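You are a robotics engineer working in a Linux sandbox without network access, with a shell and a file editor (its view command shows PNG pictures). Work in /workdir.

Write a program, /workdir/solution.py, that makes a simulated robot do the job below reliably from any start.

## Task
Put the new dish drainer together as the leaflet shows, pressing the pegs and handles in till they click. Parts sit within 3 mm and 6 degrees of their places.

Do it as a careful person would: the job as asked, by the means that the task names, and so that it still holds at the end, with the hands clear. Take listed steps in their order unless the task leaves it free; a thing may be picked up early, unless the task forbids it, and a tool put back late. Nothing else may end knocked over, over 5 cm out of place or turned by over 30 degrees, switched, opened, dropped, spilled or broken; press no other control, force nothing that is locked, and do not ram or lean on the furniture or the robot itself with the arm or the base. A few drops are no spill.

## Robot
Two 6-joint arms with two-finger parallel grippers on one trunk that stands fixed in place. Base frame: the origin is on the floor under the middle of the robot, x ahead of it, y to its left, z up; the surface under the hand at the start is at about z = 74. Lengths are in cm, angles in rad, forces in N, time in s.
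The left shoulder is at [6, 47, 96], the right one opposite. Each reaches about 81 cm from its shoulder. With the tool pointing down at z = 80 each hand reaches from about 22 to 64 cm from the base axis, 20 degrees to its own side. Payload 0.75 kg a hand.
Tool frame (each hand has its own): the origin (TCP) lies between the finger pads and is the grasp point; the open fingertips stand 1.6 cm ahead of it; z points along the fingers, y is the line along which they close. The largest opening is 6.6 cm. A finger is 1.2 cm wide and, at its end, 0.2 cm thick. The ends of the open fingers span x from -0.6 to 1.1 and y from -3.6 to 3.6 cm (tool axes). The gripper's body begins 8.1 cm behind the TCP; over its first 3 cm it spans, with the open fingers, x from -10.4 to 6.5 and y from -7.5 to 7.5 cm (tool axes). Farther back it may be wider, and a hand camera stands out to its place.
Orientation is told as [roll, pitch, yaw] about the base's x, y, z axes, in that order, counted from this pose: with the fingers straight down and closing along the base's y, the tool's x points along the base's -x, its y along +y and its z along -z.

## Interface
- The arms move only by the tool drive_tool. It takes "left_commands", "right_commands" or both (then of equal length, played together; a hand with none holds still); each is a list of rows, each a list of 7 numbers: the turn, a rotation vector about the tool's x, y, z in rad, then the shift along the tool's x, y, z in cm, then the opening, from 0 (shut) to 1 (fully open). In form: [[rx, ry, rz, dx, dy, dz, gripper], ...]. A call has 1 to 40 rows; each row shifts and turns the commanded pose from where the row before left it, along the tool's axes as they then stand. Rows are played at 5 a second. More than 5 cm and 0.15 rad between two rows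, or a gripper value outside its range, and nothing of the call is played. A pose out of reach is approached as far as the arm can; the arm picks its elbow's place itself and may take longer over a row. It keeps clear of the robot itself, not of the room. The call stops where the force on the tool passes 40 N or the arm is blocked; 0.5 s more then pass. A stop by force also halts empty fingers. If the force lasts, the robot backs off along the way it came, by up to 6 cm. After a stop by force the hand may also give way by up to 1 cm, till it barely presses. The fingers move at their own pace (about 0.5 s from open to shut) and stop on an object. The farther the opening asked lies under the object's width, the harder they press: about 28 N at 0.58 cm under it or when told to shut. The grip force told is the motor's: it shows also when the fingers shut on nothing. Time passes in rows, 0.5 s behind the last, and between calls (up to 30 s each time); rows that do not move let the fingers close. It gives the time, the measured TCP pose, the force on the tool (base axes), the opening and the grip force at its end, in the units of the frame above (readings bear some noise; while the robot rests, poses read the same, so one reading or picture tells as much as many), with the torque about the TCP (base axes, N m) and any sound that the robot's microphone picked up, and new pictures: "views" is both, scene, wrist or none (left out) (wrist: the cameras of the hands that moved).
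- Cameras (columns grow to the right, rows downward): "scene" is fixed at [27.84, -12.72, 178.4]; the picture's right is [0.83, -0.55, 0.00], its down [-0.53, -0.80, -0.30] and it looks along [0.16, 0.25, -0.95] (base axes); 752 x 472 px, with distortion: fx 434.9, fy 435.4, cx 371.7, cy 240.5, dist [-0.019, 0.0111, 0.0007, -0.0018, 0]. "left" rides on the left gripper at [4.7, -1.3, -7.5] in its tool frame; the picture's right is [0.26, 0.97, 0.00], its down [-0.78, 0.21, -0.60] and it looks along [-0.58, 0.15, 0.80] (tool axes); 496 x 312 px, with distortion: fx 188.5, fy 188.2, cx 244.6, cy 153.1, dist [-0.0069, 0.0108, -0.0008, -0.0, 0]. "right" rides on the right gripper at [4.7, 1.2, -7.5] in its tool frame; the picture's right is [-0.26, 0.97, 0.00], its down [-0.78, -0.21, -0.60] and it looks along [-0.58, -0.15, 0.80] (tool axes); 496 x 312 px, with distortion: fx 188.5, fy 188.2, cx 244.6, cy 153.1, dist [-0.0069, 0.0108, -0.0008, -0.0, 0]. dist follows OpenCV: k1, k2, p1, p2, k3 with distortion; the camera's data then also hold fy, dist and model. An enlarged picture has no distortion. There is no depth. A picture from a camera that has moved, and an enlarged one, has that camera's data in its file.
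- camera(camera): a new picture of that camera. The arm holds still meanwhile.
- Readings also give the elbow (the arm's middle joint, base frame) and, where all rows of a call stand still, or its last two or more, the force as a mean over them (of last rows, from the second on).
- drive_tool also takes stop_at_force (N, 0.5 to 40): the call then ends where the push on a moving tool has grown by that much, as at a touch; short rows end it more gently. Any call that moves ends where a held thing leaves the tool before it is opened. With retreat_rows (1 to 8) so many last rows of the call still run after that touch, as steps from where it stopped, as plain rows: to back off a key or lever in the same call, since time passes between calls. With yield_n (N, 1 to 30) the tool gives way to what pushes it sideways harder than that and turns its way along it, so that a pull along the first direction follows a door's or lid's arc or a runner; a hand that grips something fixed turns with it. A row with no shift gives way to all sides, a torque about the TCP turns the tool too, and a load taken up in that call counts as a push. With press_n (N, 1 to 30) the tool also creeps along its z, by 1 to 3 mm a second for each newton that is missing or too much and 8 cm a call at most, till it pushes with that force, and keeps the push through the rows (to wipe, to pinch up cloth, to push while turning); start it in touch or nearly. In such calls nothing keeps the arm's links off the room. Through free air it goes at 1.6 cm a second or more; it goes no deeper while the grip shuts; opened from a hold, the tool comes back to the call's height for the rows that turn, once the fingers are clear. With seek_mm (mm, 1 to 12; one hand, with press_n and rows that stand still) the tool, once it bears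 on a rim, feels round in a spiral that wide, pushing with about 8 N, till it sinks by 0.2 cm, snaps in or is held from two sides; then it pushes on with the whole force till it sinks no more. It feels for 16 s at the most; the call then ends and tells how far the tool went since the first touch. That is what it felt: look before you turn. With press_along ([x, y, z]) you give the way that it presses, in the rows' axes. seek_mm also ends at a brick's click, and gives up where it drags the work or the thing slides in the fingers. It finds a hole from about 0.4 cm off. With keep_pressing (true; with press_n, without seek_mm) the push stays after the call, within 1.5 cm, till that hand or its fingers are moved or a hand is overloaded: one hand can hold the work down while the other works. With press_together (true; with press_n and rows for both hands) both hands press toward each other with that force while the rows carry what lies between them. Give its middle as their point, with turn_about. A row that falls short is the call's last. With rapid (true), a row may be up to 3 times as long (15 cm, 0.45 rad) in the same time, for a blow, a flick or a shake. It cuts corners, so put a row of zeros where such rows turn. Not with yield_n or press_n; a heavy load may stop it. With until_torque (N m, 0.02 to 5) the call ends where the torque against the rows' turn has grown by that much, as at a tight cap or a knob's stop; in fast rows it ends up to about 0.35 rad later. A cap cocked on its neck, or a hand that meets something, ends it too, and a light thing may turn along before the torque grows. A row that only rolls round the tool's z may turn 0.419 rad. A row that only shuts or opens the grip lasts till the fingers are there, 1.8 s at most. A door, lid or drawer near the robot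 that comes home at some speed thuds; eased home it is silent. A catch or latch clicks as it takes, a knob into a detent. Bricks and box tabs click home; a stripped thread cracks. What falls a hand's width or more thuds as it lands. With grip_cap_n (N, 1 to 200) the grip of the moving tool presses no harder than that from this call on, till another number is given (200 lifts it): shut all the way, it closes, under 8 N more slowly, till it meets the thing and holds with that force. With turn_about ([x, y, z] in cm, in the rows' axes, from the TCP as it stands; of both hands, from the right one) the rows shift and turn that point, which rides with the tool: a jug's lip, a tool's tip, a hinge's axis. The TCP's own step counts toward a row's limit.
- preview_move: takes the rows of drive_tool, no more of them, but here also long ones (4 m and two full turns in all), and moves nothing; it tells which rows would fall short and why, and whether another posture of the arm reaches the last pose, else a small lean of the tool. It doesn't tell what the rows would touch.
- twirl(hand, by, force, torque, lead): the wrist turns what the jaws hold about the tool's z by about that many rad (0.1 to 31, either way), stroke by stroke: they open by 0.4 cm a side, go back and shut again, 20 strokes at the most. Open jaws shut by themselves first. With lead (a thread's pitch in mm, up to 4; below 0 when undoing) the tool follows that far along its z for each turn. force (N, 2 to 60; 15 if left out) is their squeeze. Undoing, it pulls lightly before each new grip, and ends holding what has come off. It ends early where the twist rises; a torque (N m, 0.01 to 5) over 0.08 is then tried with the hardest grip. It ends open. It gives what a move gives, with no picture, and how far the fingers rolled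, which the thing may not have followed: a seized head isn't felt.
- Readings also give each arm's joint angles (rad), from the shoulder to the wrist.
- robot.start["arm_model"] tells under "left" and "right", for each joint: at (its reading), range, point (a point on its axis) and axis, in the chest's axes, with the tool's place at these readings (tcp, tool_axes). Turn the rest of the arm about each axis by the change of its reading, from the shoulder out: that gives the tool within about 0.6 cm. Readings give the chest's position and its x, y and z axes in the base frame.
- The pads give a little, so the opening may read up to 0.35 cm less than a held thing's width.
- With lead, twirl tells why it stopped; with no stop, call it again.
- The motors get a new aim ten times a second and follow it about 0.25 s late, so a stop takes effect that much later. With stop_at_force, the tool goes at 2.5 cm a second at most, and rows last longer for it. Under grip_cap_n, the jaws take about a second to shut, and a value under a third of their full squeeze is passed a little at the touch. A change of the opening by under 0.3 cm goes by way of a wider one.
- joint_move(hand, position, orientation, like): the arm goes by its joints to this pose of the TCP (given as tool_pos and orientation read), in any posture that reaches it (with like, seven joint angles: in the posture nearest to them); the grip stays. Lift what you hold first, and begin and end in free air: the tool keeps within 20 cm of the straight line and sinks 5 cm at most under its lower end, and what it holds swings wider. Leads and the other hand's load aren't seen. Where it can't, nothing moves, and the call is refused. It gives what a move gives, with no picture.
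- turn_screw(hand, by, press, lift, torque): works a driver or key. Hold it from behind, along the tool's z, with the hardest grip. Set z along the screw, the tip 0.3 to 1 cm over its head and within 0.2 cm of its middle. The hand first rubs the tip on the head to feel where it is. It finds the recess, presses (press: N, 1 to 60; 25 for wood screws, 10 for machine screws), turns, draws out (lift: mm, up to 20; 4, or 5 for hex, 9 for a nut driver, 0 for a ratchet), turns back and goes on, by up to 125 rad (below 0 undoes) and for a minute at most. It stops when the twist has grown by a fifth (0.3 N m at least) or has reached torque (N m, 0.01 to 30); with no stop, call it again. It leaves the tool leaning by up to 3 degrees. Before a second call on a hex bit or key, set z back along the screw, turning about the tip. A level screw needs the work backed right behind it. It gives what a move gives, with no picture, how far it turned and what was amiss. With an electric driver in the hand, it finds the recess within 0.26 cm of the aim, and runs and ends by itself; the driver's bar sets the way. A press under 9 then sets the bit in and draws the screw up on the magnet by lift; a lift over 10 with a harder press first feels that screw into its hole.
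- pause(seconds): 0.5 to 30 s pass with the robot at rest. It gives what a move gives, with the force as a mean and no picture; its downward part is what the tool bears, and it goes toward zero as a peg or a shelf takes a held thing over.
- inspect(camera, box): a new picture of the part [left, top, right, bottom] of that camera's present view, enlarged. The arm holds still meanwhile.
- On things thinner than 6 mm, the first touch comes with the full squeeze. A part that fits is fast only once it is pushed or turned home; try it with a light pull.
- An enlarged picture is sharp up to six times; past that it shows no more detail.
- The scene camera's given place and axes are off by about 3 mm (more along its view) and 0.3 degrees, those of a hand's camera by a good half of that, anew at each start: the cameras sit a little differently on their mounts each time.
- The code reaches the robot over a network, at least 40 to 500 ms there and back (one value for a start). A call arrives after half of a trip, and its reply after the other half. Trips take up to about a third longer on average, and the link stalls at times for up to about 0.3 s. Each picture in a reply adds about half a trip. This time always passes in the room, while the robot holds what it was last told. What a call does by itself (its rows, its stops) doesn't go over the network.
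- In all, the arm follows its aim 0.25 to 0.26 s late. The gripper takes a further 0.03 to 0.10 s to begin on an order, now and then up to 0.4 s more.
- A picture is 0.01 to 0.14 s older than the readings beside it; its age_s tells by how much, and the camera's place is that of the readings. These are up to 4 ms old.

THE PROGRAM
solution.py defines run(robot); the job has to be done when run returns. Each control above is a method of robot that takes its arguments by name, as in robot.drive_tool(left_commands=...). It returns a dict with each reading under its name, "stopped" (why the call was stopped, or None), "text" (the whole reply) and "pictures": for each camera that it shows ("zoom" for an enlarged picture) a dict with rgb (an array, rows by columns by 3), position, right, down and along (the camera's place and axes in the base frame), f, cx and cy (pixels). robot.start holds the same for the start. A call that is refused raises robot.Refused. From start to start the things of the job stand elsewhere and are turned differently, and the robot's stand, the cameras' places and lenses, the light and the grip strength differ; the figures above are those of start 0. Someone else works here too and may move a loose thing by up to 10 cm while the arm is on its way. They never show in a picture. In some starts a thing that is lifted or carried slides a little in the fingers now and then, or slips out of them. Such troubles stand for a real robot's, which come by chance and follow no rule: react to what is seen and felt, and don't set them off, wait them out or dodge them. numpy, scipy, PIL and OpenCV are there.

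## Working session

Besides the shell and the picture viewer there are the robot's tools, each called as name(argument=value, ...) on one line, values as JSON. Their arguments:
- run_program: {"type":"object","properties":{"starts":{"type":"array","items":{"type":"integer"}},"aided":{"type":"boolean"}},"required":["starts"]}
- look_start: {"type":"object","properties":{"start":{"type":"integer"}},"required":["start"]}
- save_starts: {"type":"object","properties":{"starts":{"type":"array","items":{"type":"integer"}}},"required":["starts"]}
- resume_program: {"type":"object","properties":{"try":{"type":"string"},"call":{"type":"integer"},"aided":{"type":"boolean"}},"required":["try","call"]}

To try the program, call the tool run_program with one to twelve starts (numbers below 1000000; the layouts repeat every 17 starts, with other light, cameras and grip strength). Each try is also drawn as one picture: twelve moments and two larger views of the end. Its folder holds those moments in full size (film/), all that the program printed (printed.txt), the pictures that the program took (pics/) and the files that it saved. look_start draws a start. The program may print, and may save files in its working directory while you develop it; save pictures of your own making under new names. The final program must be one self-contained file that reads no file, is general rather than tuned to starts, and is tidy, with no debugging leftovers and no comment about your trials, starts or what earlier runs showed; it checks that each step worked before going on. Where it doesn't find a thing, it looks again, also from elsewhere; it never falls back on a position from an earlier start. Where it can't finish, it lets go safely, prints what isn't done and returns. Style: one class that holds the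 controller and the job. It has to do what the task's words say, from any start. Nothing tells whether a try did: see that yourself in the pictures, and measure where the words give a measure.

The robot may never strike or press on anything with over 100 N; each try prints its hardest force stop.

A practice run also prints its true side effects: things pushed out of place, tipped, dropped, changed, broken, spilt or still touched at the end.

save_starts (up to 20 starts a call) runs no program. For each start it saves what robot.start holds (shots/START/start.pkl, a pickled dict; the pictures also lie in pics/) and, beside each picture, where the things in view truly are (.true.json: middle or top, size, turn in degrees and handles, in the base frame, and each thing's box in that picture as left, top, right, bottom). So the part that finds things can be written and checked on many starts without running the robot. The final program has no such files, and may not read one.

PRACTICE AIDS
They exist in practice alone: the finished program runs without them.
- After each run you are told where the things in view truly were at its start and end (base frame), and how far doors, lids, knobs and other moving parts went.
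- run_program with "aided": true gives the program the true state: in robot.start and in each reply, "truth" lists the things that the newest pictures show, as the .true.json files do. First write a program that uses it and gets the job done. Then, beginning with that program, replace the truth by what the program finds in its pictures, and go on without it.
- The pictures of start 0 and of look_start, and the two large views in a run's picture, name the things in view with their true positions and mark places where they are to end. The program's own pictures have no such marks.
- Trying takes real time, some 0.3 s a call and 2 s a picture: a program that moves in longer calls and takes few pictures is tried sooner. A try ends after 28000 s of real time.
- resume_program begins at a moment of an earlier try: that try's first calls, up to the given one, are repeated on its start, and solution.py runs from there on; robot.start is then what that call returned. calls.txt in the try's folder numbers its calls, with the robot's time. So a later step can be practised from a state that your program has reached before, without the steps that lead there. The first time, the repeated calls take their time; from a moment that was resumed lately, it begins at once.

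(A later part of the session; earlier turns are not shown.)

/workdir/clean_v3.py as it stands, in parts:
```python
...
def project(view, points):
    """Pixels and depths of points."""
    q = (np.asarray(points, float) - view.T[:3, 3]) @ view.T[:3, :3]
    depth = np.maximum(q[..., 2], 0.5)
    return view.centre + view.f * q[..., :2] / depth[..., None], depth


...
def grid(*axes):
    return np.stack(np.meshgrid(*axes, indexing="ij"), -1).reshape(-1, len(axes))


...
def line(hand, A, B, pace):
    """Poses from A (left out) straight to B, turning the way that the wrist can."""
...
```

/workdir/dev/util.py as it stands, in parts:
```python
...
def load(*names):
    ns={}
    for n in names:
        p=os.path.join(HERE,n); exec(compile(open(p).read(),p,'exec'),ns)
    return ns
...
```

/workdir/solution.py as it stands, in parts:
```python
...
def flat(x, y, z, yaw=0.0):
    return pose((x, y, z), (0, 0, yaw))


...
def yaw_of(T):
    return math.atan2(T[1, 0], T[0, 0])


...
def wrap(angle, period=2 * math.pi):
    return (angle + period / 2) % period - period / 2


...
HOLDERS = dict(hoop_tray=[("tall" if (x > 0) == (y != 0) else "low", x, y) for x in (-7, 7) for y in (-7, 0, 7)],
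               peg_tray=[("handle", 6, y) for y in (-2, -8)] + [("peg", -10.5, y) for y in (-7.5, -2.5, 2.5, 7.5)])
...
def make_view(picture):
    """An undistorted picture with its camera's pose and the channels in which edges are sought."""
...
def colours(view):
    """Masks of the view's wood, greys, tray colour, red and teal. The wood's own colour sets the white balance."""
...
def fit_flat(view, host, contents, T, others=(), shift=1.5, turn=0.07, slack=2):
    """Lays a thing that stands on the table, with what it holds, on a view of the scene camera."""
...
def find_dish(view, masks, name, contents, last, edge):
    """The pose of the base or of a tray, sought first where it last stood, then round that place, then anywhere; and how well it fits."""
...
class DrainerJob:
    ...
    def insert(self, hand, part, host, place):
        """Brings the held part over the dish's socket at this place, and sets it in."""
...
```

```bash
cd /workdir; cat runs/041_start140/pics/000_scene.json; python -c "
import cv2;print(cv2.imread('runs/041_start140/film/00_0s.png').shape, cv2.imread('runs/041_start140/pics/000_scene.png').shape)"; sed -n 1355,1368p solution.py; sed -n 1400,1462p solution.py; sed -n 1875,1930p solution.py; sed -n 2033,2100p solution.py
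```

```text
{"position": [27.38, 9.92, 195.49], "right": [-0.0409, -0.9992, 0.0], "down": [-0.9788, 0.04, -0.2009], "along": [0.2007, -0.0082, -0.9796], "f": 624.7, "cx": 371.7, "cy": 240.5, "fy": 625.4, "dist": [-0.019, 0.0111, 0.0007, -0.0018, 0], "model": "radial", "age_s": 0.043}(400, 640, 3) (472, 752, 3)
    def look(self, camera, box=None):
        rows, columns, _ = self.robot.start["pictures"][camera]["rgb"].shape
        box = np.clip(box or [0, 0, columns, rows], 0, [columns, rows] * 2).astype(int).tolist()
        return make_view(self.listen(self.robot.inspect(camera=camera, box=box))["pictures"]["zoom"])

    def scene_zoom(self, point, half):
        return self.look("scene", box_round(make_view(self.robot.start["pictures"]["scene"]), point, half))

    def scene_view(self):
        view = self.look("scene")
        for hand in SHOULDER:
            hide_arm(view, hand, self.read(hand), self.state[hand + "_elbow"])
        return view

    def look_round(self, hand, missing=()):
        """The whole view of the hand's camera, set right by such dishes as it shows."""
        view = self.wrist_view(hand, None)
        things = [thing for name in self.dishes if name not in missing for thing in self.group(name)]
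        if things:
            self.orient(hand, view, things, True)
        return view

    def table_views(self, missing=()):
        """Views of the table: first with the arms aside, then with each free hand held high."""
        for hand in SHOULDER:
            self.park(hand)
        yield self.scene_view()
        for hand, (x, y) in [(hand, spot) for spot in LOOKOUTS for hand in ("right", "left") if not self.held(hand)]:
            self.look_out(hand, flat(x, math.copysign(y, SHOULDER[hand][1]), 101))
            yield self.scene_view()
            yield self.look_round(hand, missing)

    def survey(self):
        """Finds the base, the trays, the loose parts and the free ground."""
        dishes, cups, scene = ["base", *HOLDERS], [part for part in self.parts if not (part.host or part.astray)], None
        for view in self.table_views(dishes):
            masks = colours(view)
            scene = scene or (view, masks)
            self.edge = self.edge or table_edge(view, masks)
            for name in list(dishes):
                contents = [(p.kind, p.at) for p in self.parts if p.host == name]
                T, score = find_dish(view, masks, name, contents, [self.dishes[name]] if name in self.dishes else [], self.edge)
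                if score > 0.36:
                    self.dishes[name] = T
                if score > 0.36 or not (contents or name == "base"):
                    dishes.remove(name)
            if cups and not dishes:
                cups = self.find_cups(view, masks, cups, view is scene[0])
            if not cups and not dishes:
                break
        if dishes or (cups and not self.backdrop):
            raise RuntimeError(f"not in sight: {', '.join([NAMES[name] for name in dishes] + [cup.kind for cup in cups])}")
        for cup in cups:
            self.lose(cup)
        for part in self.strays():
            self.find_stray(part)
        if not any(part.astray for part in self.parts):
            self.backdrop = backdrop(scene[0], self.standing(), self.dishes["base"], self.backdrop, self.edge)
        for tray in HOLDERS:
            if tray not in self.tray_homes or math.dist(self.tray_homes[tray][:2, 3], self.dishes[tray][:2, 3]) > 2 * NUDGE:
                self.tray_homes[tray] = self.dishes[tray]
        self.open_ground, self.bare_table = ground(*scene, self.standing() + list(self.dishes.items()), self.edge)

    def find_cups(self, view, masks, cups, zoom):
        """Gives these cups the places of the cups that the view shows; tells which are left over."""
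        others, found = [(kind, T, -1) for kind, T in self.standing(*cups)], []
        for x, y in cup_guesses(view, masks):
            inside = [name for name, T in self.dishes.items() if (np.abs(carry(inverse(T), (x, y, 0))[:2]) < SHAPES[name].edges[:, :2].max(0) - 1.5).all()]
            if "base" not in inside and x > self.edge:
                fits = [fit_flat(view, "cup", [], flat(x, y, TABLE_Z + FLOOR_Z * bool(inside), yaw), others, 1.5, 0.2) for yaw in (0, 0.52, 1.05)]
                found.append(max(fits, key=lambda fit: fit[1]))
        cups, last = list(cups), [cup.at[:2, 3] for cup in cups if cup.at is not None]
        for T, score in sorted(found, key=lambda fit: -fit[1] - 0.3 * any(math.dist(fit[0][:2, 3], point) < 2 for point in last)):
            if cups and score > 0.35 and all(math.dist(T[:2, 3], P[:2, 3]) > 5 for kind, P in self.standing(*cups) if kind == "cup"):
                cup = cups.pop(int(np.argmin([0 if cup.at is None else math.dist(cup.at[:2, 3], T[:2, 3]) for cup in cups])))
                cup.at = fit_flat(self.scene_zoom(T[:3, 3] + 5 * UP, 10), "cup", [], T, others, 0.6, 0.2, 4)[0] if zoom else T
        return cups
    def room(self, part, bases):
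        """Two maps: how much level ground there is for the part round each cell, with the base at all these poses, and that ground's height."""
        rims = np.min([gaps_to(self.dishes[tray], (14.5, 11.5), 1.8) for tray in HOLDERS], axis=0)
        gaps = [np.abs(rims) - 0.3 * (rims < 0)] + [gaps - 1.5 * (rims > 0) for gaps in [self.bare_table] + [gaps_to(T, (17, 11.5), 1.65) for T in bases]]
        gaps += [gaps_to(self.dishes[tray] @ flat(x, y, 0), HOLDER[kind][:2], 0) for tray in HOLDERS for kind, x, y in HOLDERS[tray]]
        gaps += [far_from(middle_of(kind, T)) - (2 if kind != "cup" and tilt_of(T) < 0.2 else 5) for kind, T in self.standing(part)]
        return np.min(gaps, axis=0), TABLE_Z + FLOOR_Z * (rims < 0)

    def set_aside(self, cup, course):
        """Stands a cup on free ground, on the table or in a tray, out of the way of the drags to come."""
        drags = [(T, move.hold[0]) for move in course for T in move.path]
        room, floor = self.room(cup, [self.dishes["base"]] + [T for T, _ in drags])
        room = np.min([room] + [far_from((T @ G)[:3, 3]) - 9 for T, G in drags], axis=0)
        options = []
        for hand in SHOULDER:
            far = far_from(SHOULDER[hand])
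            worth = np.minimum(room, 6.5) - 0.02 * np.abs(far - 38) - 9 * ((far > 60) | (far < 26) | (np.abs(MAP_Y) > 56))
            x, y, _ = peaks(worth[None], 1, 0)[0]
            place = flat(x, y, at_cells(floor, np.array([x, y])), yaw_of(self.dishes["peg_tray"]))
            cost, _, G, _ = self.choose(cup, {hand: place})
            options.append((cost + 3 * max(0, 4.5 - worth.max()) ** 2, hand, G, place))
        cost, hand, G, place = min(options, key=lambda option: option[0])
        if cost > 12:
            raise RuntimeError("there is no room to set a cup aside")
        cup.seat = None
        self.grasp(hand, cup, G)
        self.put(hand, cup, None, self.best_turn(hand, cup, place)[1])

    def drag(self, hand, hold, path):
        """Slides the base along the path."""
        G, width, _ = hold
        arm = self.arms[hand]
        self.come_over(hand, self.dishes["base"] @ G, self.group("base"), width + 1.35, 3.6)
        self.settle(hand, lifted(self.dishes["base"] @ G, 2.4), within=0.25)
        self.settle(hand, self.dishes["base"] @ G)
        try:
            found = self.set_opening(hand, 0)
            if abs(found - width) > 0.45:
                raise RuntimeError("the fingers missed the base")
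            tools = [lifted(T @ G, 0.1) for T in path[1:]]
            self.go(hand, *tools, pace=0.9)
            for _ in range(2):
                miss = step_between(self.tool(hand), tools[-1]) * [1, 1, 0, 0, 0, 1]
                if not 0.6 < math.hypot(*miss[:2]) + 15 * abs(miss[5]) < 4:
                    break
                self.drive(hand, [moved(arm.aim, miss * k / 3) for k in (1, 2, 3, 3, 3)])
        finally:
            self.relax(hand)
            T = self.tool(hand) @ inverse(G)
            self.dishes["base"] = flat(*T[:2, 3], TABLE_Z, yaw_of(T))
            self.set_opening(hand, width + 1.0)
            self.rise(hand)

    # ------------------------------------------------------------ fallen parts

    def handling(self, hand, part, tools):
    def plan(self):
        """The drags of the base and the seatings that finish the job, in the leaflet's order."""
        loose, trays = [p for p in self.parts if p.host != "base" and not p.astray], [self.dishes[tray] for tray in HOLDERS]
        cups = [p for p in loose if p.kind == "cup"]
        gaps = np.min([self.open_ground] + [gaps_to(T, (14.5, 11.5), 1.8) for T in trays], axis=0)
        bounds = np.min([self.open_ground + 0.6] + [gaps_to(T, (14.5, 11.5), 1.8) + NUDGE for T in self.tray_homes.values()], axis=0)
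        near_cups = np.min([np.full(gaps.shape, 99.0)] + [gaps_to(cup.at, (2.6, 2.6), 0.6) for cup in cups], axis=0)
        lattice = base_lattice(self.dishes["base"], trays, gaps, bounds, near_cups, self.edge)
        heights = height_map(balls_of([(p.kind, self.place_of(p)) for p in loose if p.host]), trays)
        margins, reaches = np.where(np.arange(len(lattice.poses)) == lattice.here, 0, 0.7), {}

        def reach(hand, seat):
            if (hand, seat) not in reaches:
                places = lattice.poses @ seat_pose(seat)
                near = (np.linalg.norm(places[:, :2, 3] - SHOULDER[hand][:2], axis=1) < 73) & (places[:, 0, 3] > self.edge + 0.5)
                bases, tools = lattice.poses[near], seat_pose(seat) @ GRASPS[seat[0]][0]
                costs = self.effort(hand, bases[:, None, None] @ tools, CARRY, margins[near, None, None]) if near.any() else np.zeros((0, *tools.shape[:2]))
                for k in np.ndindex(tools.shape[:2]):
                    able = costs[(..., *k)] < 6
                    costs[(able, *k)] += 3 * bumps(bases[able], tools[k], GRIP[seat[0]][3], heights)
                reaches[hand, seat] = near, costs
            return reaches[hand, seat]

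        def seating(seat, part, done):
            kind, costs = seat[0], np.full(len(lattice.poses), NEVER)
            poses, styles = GRASPS[kind]
            crowd = crowding(seat_pose(seat) @ poses, GRIP[kind][3], balls_of([(other[0], seat_pose(other)) for other in done]))
            sources = np.array([self.place_of(p) for p in ([part] if part else loose) if p.kind == kind])
            for hand in SHOULDER:
                picks = styles + self.effort(hand, sources[:, None, None] @ poses, CARRY).min(2).mean(0)
                if picks.min() < 8:
                    near, puts = reach(hand, seat)
                    costs[near] = np.minimum(costs[near], (puts + crowd + picks[:, None]).min((1, 2)))
            return np.where(costs < 10, costs, NEVER) + lattice.unease

        steps = []
        for kind in dict.fromkeys(seat[0] for seat in SEATS if seat not in self.filled):
            seats = [seat for seat in SEATS if seat[0] == kind and seat not in self.filled]
            parts = [cups, cups[::-1]] if kind == "cup" else [[None] * len(seats)]
            steps.append([list(zip(order, those)) for order in (seats, seats[::-1]) for those in parts])
        course = cheapest_course(lattice, hold_graph(lattice, heights, self.effort), steps, self.filled, seating, 1.5 * self.drags)
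        if not course:
            raise RuntimeError("no place for the base brings its seats within reach")
        return course

    def in_the_way(self, cup, move):
        balls = balls_of([(cup.kind, cup.at)])
        return any(at_cells(gaps_to(T, (17, 11.5), 1.65), cup.at[:2, 3]) < 4.6 or clearance(T @ move.hold[0], FULL_OPENING, balls) < 1.2 for T in move.path)

    def follow(self, course):
        """Does the course up to and with its first drag, or till a fallen part is due."""
        for k, move in enumerate(course):
            if self.due_strays():
                return
            if not move.path:
                self.fit(move.seat, move.part)
                if move.seat not in self.filled:
                    raise RuntimeError(f"the {NAMES[move.seat[0]]} had to go back")
                continue
            for cup in [p for p in self.parts if p.kind == "cup" and not p.host]:
                if self.in_the_way(cup, move):
                    self.set_aside(cup, course[k:])
            self.drag(move.hand, move.hold, move.path)
            self.drags += 1
            return

    def advance(self):
        """Looks the table over and goes on with the job."""
```

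```bash
cd /workdir; grep -n -B1 "^NUDGE" solution.py; cat > dev/trays.py <<'E'
import sys,glob,json,cv2,math,numpy as np
sys.path.insert(0,'/workdir')
import clean_v3 as S
def view(d,f):
    c=json.load(open(d+'/pics/000_scene.json'))
    im=cv2.resize(cv2.imread(f)[...,::-1],(752,472),interpolation=cv2.INTER_CUBIC)
    K=np.array([[c['f'],0,c['cx']],[0,c['fy'],c['cy']],[0,0,1]]);K2=K.copy();K2[1,1]=c['f']
    c['rgb']=cv2.undistort(im,K,np.array(c['dist']),None,K2)
    return S.make_view(c)
for d in sorted(glob.glob(f'runs/{sys.argv[1]}_*')):
    fs=sorted(glob.glob(d+'/film/*.png')); out=[]
    for tray,held in S.HOLDERS.items():
        cont=[(k,S.flat(x,y,S.FLOOR_Z)) for k,x,y in held]
        fits=[]
        for f in fs[:2]:
            v=view(d,f);m=S.colours(v)
            fits.append(S.find_dish(v,m,tray,cont,[],20))
        T0,s0=max(fits,key=lambda x:x[1])
        v=view(d,fs[-1]);m=S.colours(v)
        T1,s1=max([S.fit_flat(v,tray,[],T0),S.fit_flat(v,tray,[],T0,(),4.5,.25,3)],key=lambda x:x[1])
        out.append('%s moved %.1f cm %.0f deg (scores %.2f %.2f)'%(tray,math.dist(T0[:2,3],T1[:2,3]),math.degrees(S.wrap(S.yaw_of(T1)-S.yaw_of(T0))),s0,s1))
    print(d,*out,flush=True)
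E
python dev/trays.py 041
```

```text
1150-# Where there is no other room to turn the base, it may push a tray this far from where that first stood.
1151:NUDGE = 2.4
runs/041_start136 hoop_tray moved 0.2 cm -0 deg (scores 0.64 0.60) peg_tray moved 0.4 cm 1 deg (scores 0.57 0.34)
runs/041_start137 hoop_tray moved 1.7 cm -6 deg (scores 0.67 0.57) peg_tray moved 0.4 cm -0 deg (scores 0.64 0.35)
runs/041_start138 hoop_tray moved 0.6 cm 0 deg (scores 0.66 0.44) peg_tray moved 0.8 cm -0 deg (scores 0.58 0.48)
runs/041_start139 hoop_tray moved 0.1 cm 0 deg (scores 0.68 0.34) peg_tray moved 0.3 cm 0 deg (scores 0.64 0.49)
runs/041_start140 hoop_tray moved 0.1 cm -1 deg (scores 0.72 0.55) peg_tray moved 5.0 cm 4 deg (scores 0.67 0.44)
runs/041_start141 hoop_tray moved 0.2 cm -0 deg (scores 0.75 0.56) peg_tray moved 0.4 cm -0 deg (scores 0.69 0.45)
runs/041_start142 hoop_tray moved 0.1 cm -0 deg (scores 0.74 0.58) peg_tray moved 1.2 cm -1 deg (scores 0.68 0.49)
runs/041_start143 hoop_tray moved 1.0 cm -3 deg (scores 0.70 0.59) peg_tray moved 0.0 cm 0 deg (scores 0.64 0.32)
runs/041_start144 hoop_tray moved 1.2 cm -4 deg (scores 0.67 0.39) peg_tray moved 0.5 cm -1 deg (scores 0.63 0.46)
runs/041_start145 hoop_tray moved 0.1 cm -0 deg (scores 0.75 0.61) peg_tray moved 0.5 cm -1 deg (scores 0.60 0.34)
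runs/041_start146 hoop_tray moved 0.6 cm -2 deg (scores 0.75 0.58) peg_tray moved 0.2 cm -0 deg (scores 0.61 0.34)
runs/041_start147 hoop_tray moved 0.9 cm -3 deg (scores 0.71 0.50) peg_tray moved 0.1 cm -0 deg (scores 0.63 0.48)
```

```bash
cd /workdir; cat > dev/trays2.py <<'E'
import sys,glob,json,cv2,math,numpy as np
sys.path.insert(0,'/workdir')
import clean_v3 as S
d=sys.argv[1]
calls={int(l.split()[0]):l.split()[1] for l in open(d+'/calls.txt') if l[0].isdigit()}
sc=json.load(open(d+'/pics/000_scene.json'))
tiles=[]
for j in sorted(glob.glob(d+'/pics/*_zoom.json')):
    c=json.load(open(j))
    if abs(c['position'][2]-sc['position'][2])>1 or c['f']>2*sc['f']: continue
    c['rgb']=cv2.imread(j[:-4]+'png')[...,::-1]
    v=S.make_view(c)
    xs,ys=np.arange(78,22,-.125),np.arange(40,-40,-.125)
    px=S.project(v,S.grid(xs,ys,[75.3]))[0].reshape(len(xs),-1,2).astype(np.float32)
    im=cv2.remap(np.ascontiguousarray(c['rgb'][...,::-1]),px,None,cv2.INTER_LINEAR)
    n=int(j.split('/')[-1][:3])
    for x in range(30,80,10): cv2.line(im,(0,(78-x)*8),(640,(78-x)*8),(255,255,0),1)
    for y in range(-30,40,10): cv2.line(im,((40-y)*8,0),((40-y)*8,448),(255,255,0),1)
    cv2.putText(im,f'{n} {calls.get(n)}',(5,22),0,.8,(0,0,0),2); tiles.append(im); print(n,calls.get(n))
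tiles=[tiles[int(k)] for k in sys.argv[2:]] or tiles
while len(tiles)%2: tiles.append(tiles[0]*0)
cv2.imwrite('tray_trace.png',np.vstack([np.hstack(tiles[i:i+2]) for i in range(0,len(tiles),2)]))
E
python dev/trays2.py runs/041_start140 0 -5 -4 -3 -2 -1
```

```text
7 17.8
59 151.7
264 569.2
385 888.1
402 934.7
403 935.1
429 1008.6
451 1055.3
452 1058.0
471 1099.8
561 1313.3
```

View /workdir/tray_trace.png

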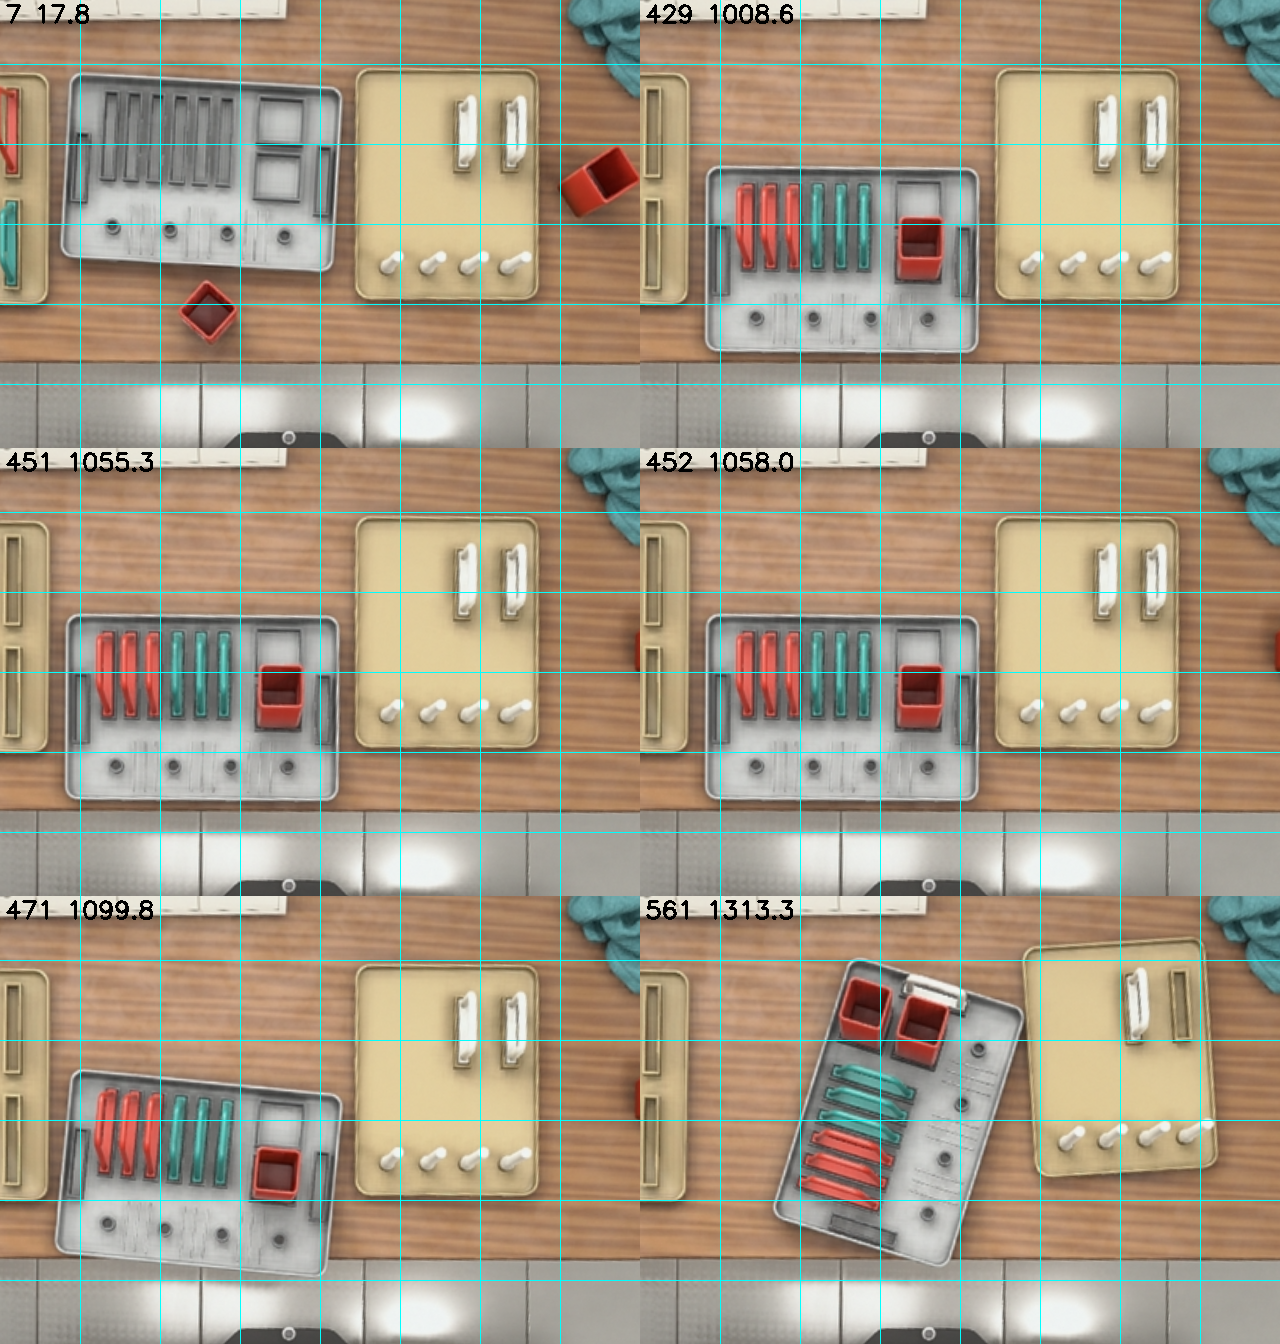

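```bash
cd /workdir; cat dev/mk.sh dev/final.py; echo ------; cat dev/g_dev.py; echo -----; cat dev/x12.py | head -80; ls -t dev/*.py | head -30
```

```text
cd /workdir; python dev/build.py a_geom.py b_model.py c_vision.py d_arm.py $(ls dev | grep '^e_.*py$') f_job.py g_dev.py $1 && python -c "import ast;ast.parse(open('solution.py').read())"; date
import re,os
HERE=os.path.dirname(os.path.abspath(__file__))
s=''.join(open(os.path.join(HERE,n)).read() for n in 'a_geom.py b_model.py c_vision.py d_arm.py e_survey.py e_zplan.py e_zz_stray.py f_job.py'.split())
s=''.join(l for l in s.splitlines(True) if not l.strip().startswith(('self.note(','view.fits.append')))
s=s.replace('fits=[], ','')
assert 'self.note' not in s and 'truth' not in s and 'verdict' not in s
open('/workdir/solution.py','w').write(s); compile(s,'s','exec'); print(len(s.splitlines()),'lines')
------
import pickle
np.set_printoptions(precision=2, suppress=True, linewidth=200)
LOG = open("log.txt", "w"); VIEWS = []
NCALL = [0]; DUMP = [None]; TRUTH = [None]
def _note(self, *a, view=None, reply=None):
    if reply is not None:
        NCALL[0] += 1
        if reply.get('truth'): TRUTH[0] = reply['truth']
        if 'zoom' in reply.get('pictures', {}) and 'heard' not in reply['text']: return
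        odd = [l for l in reply['text'].split('\n') if not l.startswith(('time', 'left_', 'right_', 'chest', 'left joints', 'right joints', 'stops so far')) and l.strip()]
        if odd: print('   TEXT', NCALL[0], ' / '.join(odd)[:300], file=LOG, flush=True)
        return
    def f(x):
        if isinstance(x, np.ndarray) and x.shape == (6,): return "[%.2f %.2f %.2f | %.1f %.1f %.1f]" % (*x[:3], *np.degrees(x[3:]))
        if isinstance(x, float): return "%.2f" % x
        if isinstance(x, tuple): return "(" + " ".join(map(f, x)) + ")"
        return str(x)
    tag = ""
    if view is not None:
        tag = "#%d" % len(VIEWS); VIEWS.append(1)
        raw = view.rgb.astype(np.uint8)[:, :, ::-1]
        im = cv2.resize(raw, None, fx=2, fy=2, interpolation=cv2.INTER_LINEAR)
        for px, n, way, w in view.drawn:
            for p, nn, aa, b in zip(px, n, way, w):
                q = (p + 0.5) * 2 - 0.5; t = nn[::-1] * [1, -1] * 1.2
                cv2.line(im, tuple(np.rint((q - t) * 8).astype(int)), tuple(np.rint((q + t) * 8).astype(int)), (0, 255, 0) if b > 0.2 and abs(aa) < 1.2 else (255, 0, 255), 1, cv2.LINE_AA, 3)
        cv2.putText(im, tag + " " + str(a[0]), (5, im.shape[0] - 8), 0, 0.8, (0, 255, 255), 2)
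        cv2.imwrite("v%03d.jpg" % (len(VIEWS) - 1), im)
    print("%.0f/%d" % (self.state["time"], NCALL[0]), *map(f, a), tag, file=LOG, flush=True)
DrainerJob.note = _note
_mv = make_view
def make_view(p):
    v = _mv(p); v.drawn = []; return v
_reg = register
def register(view, *a, **k):
    n = len(view.fits); T0 = view.T.copy(); out = _reg(view, *a, **k)
    for rows, E in view.fits[n:]:
        if len(rows): view.drawn.append(match_edges(view, rows, E, 2.5))
    return out
KIND = {'drainer base': 'base', 'tall plate hoop': 'tall', 'low plate hoop': 'low', 'cutlery cup': 'cup', 'tumbler peg': 'peg', 'drainer handle': 'handle'}
def true_things(truth):
    return [(KIND[t['name']], flat(*t['centre'][:2], t['foot_top_z'][0], np.radians(t['yaw'] + (90 if KIND[t['name']] in ('tall', 'low', 'handle') else 0)))) for t in truth if t['name'] in KIND]
def true_survey(job):
    W = true_things(job.robot.camera(camera='scene')['truth'])
    job.dishes['base'] = [T for k, T in W if k == 'base'][0]
    H = [T for k, T in W if k in ('tall', 'low')]; P = [T for k, T in W if k == 'peg']; G = [T for k, T in W if k == 'handle']
    job.dishes['hoop_tray'] = flat(*np.mean([T[:2, 3] for T in H], 0), 74, wrap(yaw_of(H[0]), np.pi))
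    job.dishes['peg_tray'] = flat(*np.mean([T[:2, 3] for T in P], 0), 74, wrap(yaw_of(G[0]), np.pi)) @ pose((10.5, 0, 0))
    for p, T in zip(job.parts[-2:], [T for k, T in W if k == 'cup']): p.at = T
def _truth(self, part, place):
    tr = self.state.get('truth')
    if isinstance(place, str):
        tr = self.robot.camera(camera='scene').get('truth') or []
        return 'TRUE ' + ' '.join('%s t%.0f' % (t['centre'], t['tilt']) for t in tr if KIND.get(t['name']) == place)
    if not tr: return ''
    out = ''
    b = [t for t in tr if t['name'] == 'drainer base']
    if b:
        self._tb = flat(*b[0]['centre'][:2], 74, np.radians(b[0]['yaw']))
    if part is not None:
        S = getattr(self, '_tb', self.dishes['base']) @ inverse(self.dishes['base']) @ place
        c = [t for t in tr if KIND.get(t['name']) == part.kind]
        if c:
            t = min(c, key=lambda t: np.linalg.norm(np.array(t['centre'][:2]) - S[:2, 3]))
            out = 'TRUE d %s z %.1f yaw %.0f tilt %s' % ((np.array(t['centre'][:2]) - S[:2, 3]) @ S[:2, :2], t['centre'][2] - t['size'][2] / 2 - 74.4, np.degrees(wrap(np.radians(t['yaw']) - yaw_of(S), np.pi / 2)), t['tilt'])
    if part is not None and c and b: dump('eval', kind=part.kind, place=place, read=self.read(part.hand), base=self.dishes['base'], tb=self._tb, t=t, est=self.offset(part, place), held=part.host in SHOULDER)
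    if b: out += ' base %s %s' % (b[0]['centre'][:2], b[0]['yaw'])
    return out
DrainerJob.truth = _truth
def _verdict(self):
    tr = self.robot.camera(camera='scene').get('truth')
    if not tr: return ''
    b = [t for t in tr if t['name'] == 'drainer base'][0]; B = flat(*b['centre'][:2], 74, np.radians(b['yaw'])); bad = []
    for seat in SEATS:
        S = B @ seat_pose(seat); c = [t for t in tr if KIND.get(t['name']) == seat[0]]
        if not c: bad.append(seat); continue
        t = min(c, key=lambda t: np.linalg.norm(np.array(t['centre'][:2]) - S[:2, 3]))
        d = np.linalg.norm(np.array(t['centre'][:2]) - S[:2, 3]); z = t['centre'][2] - t['size'][2] / 2 - 74.4
        if d > 0.35 or z > 0.3 or t['tilt'] > 4: bad.append((seat[0], round(d, 2), round(z, 2), t['tilt']))
    return 'VERDICT ' + (str(bad) if bad else 'ok')
DrainerJob.verdict = _verdict

def dump(ev, **k):
    if DUMP[0]: pickle.dump(dict(ev=ev, call=NCALL[0], **k), DUMP[0]); DUMP[0].flush()
_look = DrainerJob.look
def look(self, camera, box=None):
    v = _look(self, camera, box)
    if DUMP[0] and camera != 'scene':
        a = self.arms[camera]; p = self.held(camera)
        dump('view', hand=camera, png=cv2.imencode('.webp', v.rgb.astype(np.uint8), [cv2.IMWRITE_WEBP_QUALITY, 101])[1], T=v.T.copy(), f=v.f, centre=v.centre, told=a.told_mount, mount=a.mount, skew=a.skew.copy(),
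             opening=self.state[camera + '_opening'], part=p and dict(kind=p.kind, at=p.at, gripped=p.gripped, touched=p.touched), truth=TRUTH[0])
    return v
DrainerJob.look = look
_orient = DrainerJob.orient
def orient(self, hand, view, things, wide):
    dump('orient', things=things, wide=wide); return _orient(self, hand, view, things, wide)
DrainerJob.orient = orient
_n0 = DrainerJob.note
def note(self, *a, **k):
    if a[0]: dump('note', tag=a[0], args=[x for x in a[1:] if isinstance(x, (str, float, int, np.ndarray))], reads={h: self.read(h) for h in SHOULDER})
    _n0(self, *a, **k)
DrainerJob.note = note
_grasp = DrainerJob.grasp
def grasp(self, hand, part, G):
    dump('grasp', hand=hand, kind=part.kind, P=self.place_of(part), G=G, host=part.host); return _grasp(self, hand, part, G)
DrainerJob.grasp = grasp
-----
PICKS = []; RNG = [None]; ARM = {}; DROPPED = set(); CHANCE = dict(tall=0.13, low=0.17, cup=0.45, handle=0.3, peg=0.3); ONCE = [False]
_shut = DrainerJob.shut_on
def shut_on(self, hand, part, P, G):
    from_base = part.host == 'base'
    _shut(self, hand, part, P, G); ARM.pop(hand, None)
    if not PICKS: PICKS.extend(self.parts[k] for k in RNG[0].choice(14, 2, replace=False))
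    if not part.astray and not from_base and id(part) not in DROPPED and any(part is p for p in PICKS) and self.state['time'] < 1500:
        ARM[hand] = int(RNG[0].integers(6, 50))
DrainerJob.shut_on = shut_on
_drive = DrainerJob.drive
def drive(self, hand, aims):
    part = self.held(hand)
    if hand in ARM and part and not part.touched:
        if len(aims) > ARM[hand] or (ARM[hand] < 40 and aims[-1][2, 3] - self.read(hand)[2, 3] < -4):
            n = ARM.pop(hand); n = max(1, n % len(aims))
            if lowest(part.kind, self.skewed(hand, aims[n - 1]) @ part.at) < TABLE_Z + 2.5:
                ARM[hand] = 8; return _drive(self, hand, aims)
            DROPPED.add(part.kind if ONCE[0] else id(part))
            _drive(self, hand, aims[:n]); self.note('DROP', part.kind, self.place_of(part)[:3, 3])
            self.set_opening(hand, GRIP[part.kind][1] + 0.25); self.set_opening(hand, 0)
            self.arms[hand].aim = self.read(hand); raise RuntimeError('dropped by the harness')
        else: ARM[hand] -= len(aims)
    return _drive(self, hand, aims)
DrainerJob.drive = drive
def pack(v): return dict(png=cv2.imencode('.png', v.rgb.astype(np.uint8))[1], T=v.T.copy(), f=v.f, centre=v.centre, hidden=np.packbits(v.hidden))
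def keep(**k): pickle.dump(k, SHOTS); SHOTS.flush()
_n1 = DrainerJob.note
def note(self, *a, view=None, **k):
    if a[0] in ('sightings', 'FOUND', 'stray'):
        keep(tag=a[0], view=pack(view), zoom=pack(LAST_ZOOM[0]) if a[0] == 'FOUND' else None, truth=TRUTH[0], dishes=dict(self.dishes), edge=self.edge, parts=[(p.kind, p.host, p.at, p.astray) for p in self.parts], args=a[1:],
             back=self.backdrop and a[0] == 'sightings' and (self.backdrop.channels[:3].astype(np.float16), self.backdrop.table, self.backdrop.warp))
    _n1(self, *a, view=view, **k)
DrainerJob.note = note
LAST_ZOOM = [None]
_sz = DrainerJob.scene_zoom
def scene_zoom(self, *a):
    LAST_ZOOM[0] = _sz(self, *a); return LAST_ZOOM[0]
DrainerJob.scene_zoom = scene_zoom
_wb = DrainerJob.ways_back
def ways_back(self, part):
    keep(tag='ways', dishes=dict(self.dishes), edge=self.edge, parts=[{k: v for k, v in vars(p).items()} for p in self.parts], k=[p is part for p in self.parts].index(True), open_ground=self.open_ground.astype(np.float16), bare_table=self.bare_table.astype(np.float16), skews={h: a.skew for h, a in self.arms.items()})
    return _wb(self, part)
DrainerJob.ways_back = ways_back
_adv = DrainerJob.advance
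def advance(self):
    if self.state['time'] > 1720:
        self.troubles = 99; self.note('TIMECAP'); return
    _adv(self)
DrainerJob.advance = advance
def run(robot):
    global SHOTS
    SHOTS = open('shots.pkl', 'wb')
    RNG[0] = rng = np.random.default_rng(int(abs(robot.start['right_tool_pos'][0]) * 1000))
    if ONCE[0]: SEATS[:] = [SEATS[k] for k in (rng.integers(0, 3), rng.integers(3, 6), rng.integers(6, 8), rng.integers(8, 10), rng.integers(10, 14))]
    DrainerJob(robot).run()
dev/trays2.py
dev/trays.py
dev/meas.py
dev/lint.py
dev/f_job.py
dev/e_zz_stray.py
dev/w8.py
dev/w5.py
dev/w7.py
dev/w6.py
dev/x12.py
dev/w2.py
dev/a_geom.py
dev/d_arm.py
dev/w4.py
dev/w3.py
dev/c_vision.py
dev/g_dev.py
dev/e_zplan.py
dev/ps.py
dev/final0.py
dev/w1.py
dev/final.py
dev/x11.py
dev/x10.py
dev/x9.py
dev/v4.py
dev/r1.py
dev/v3.py
dev/v2.py
```

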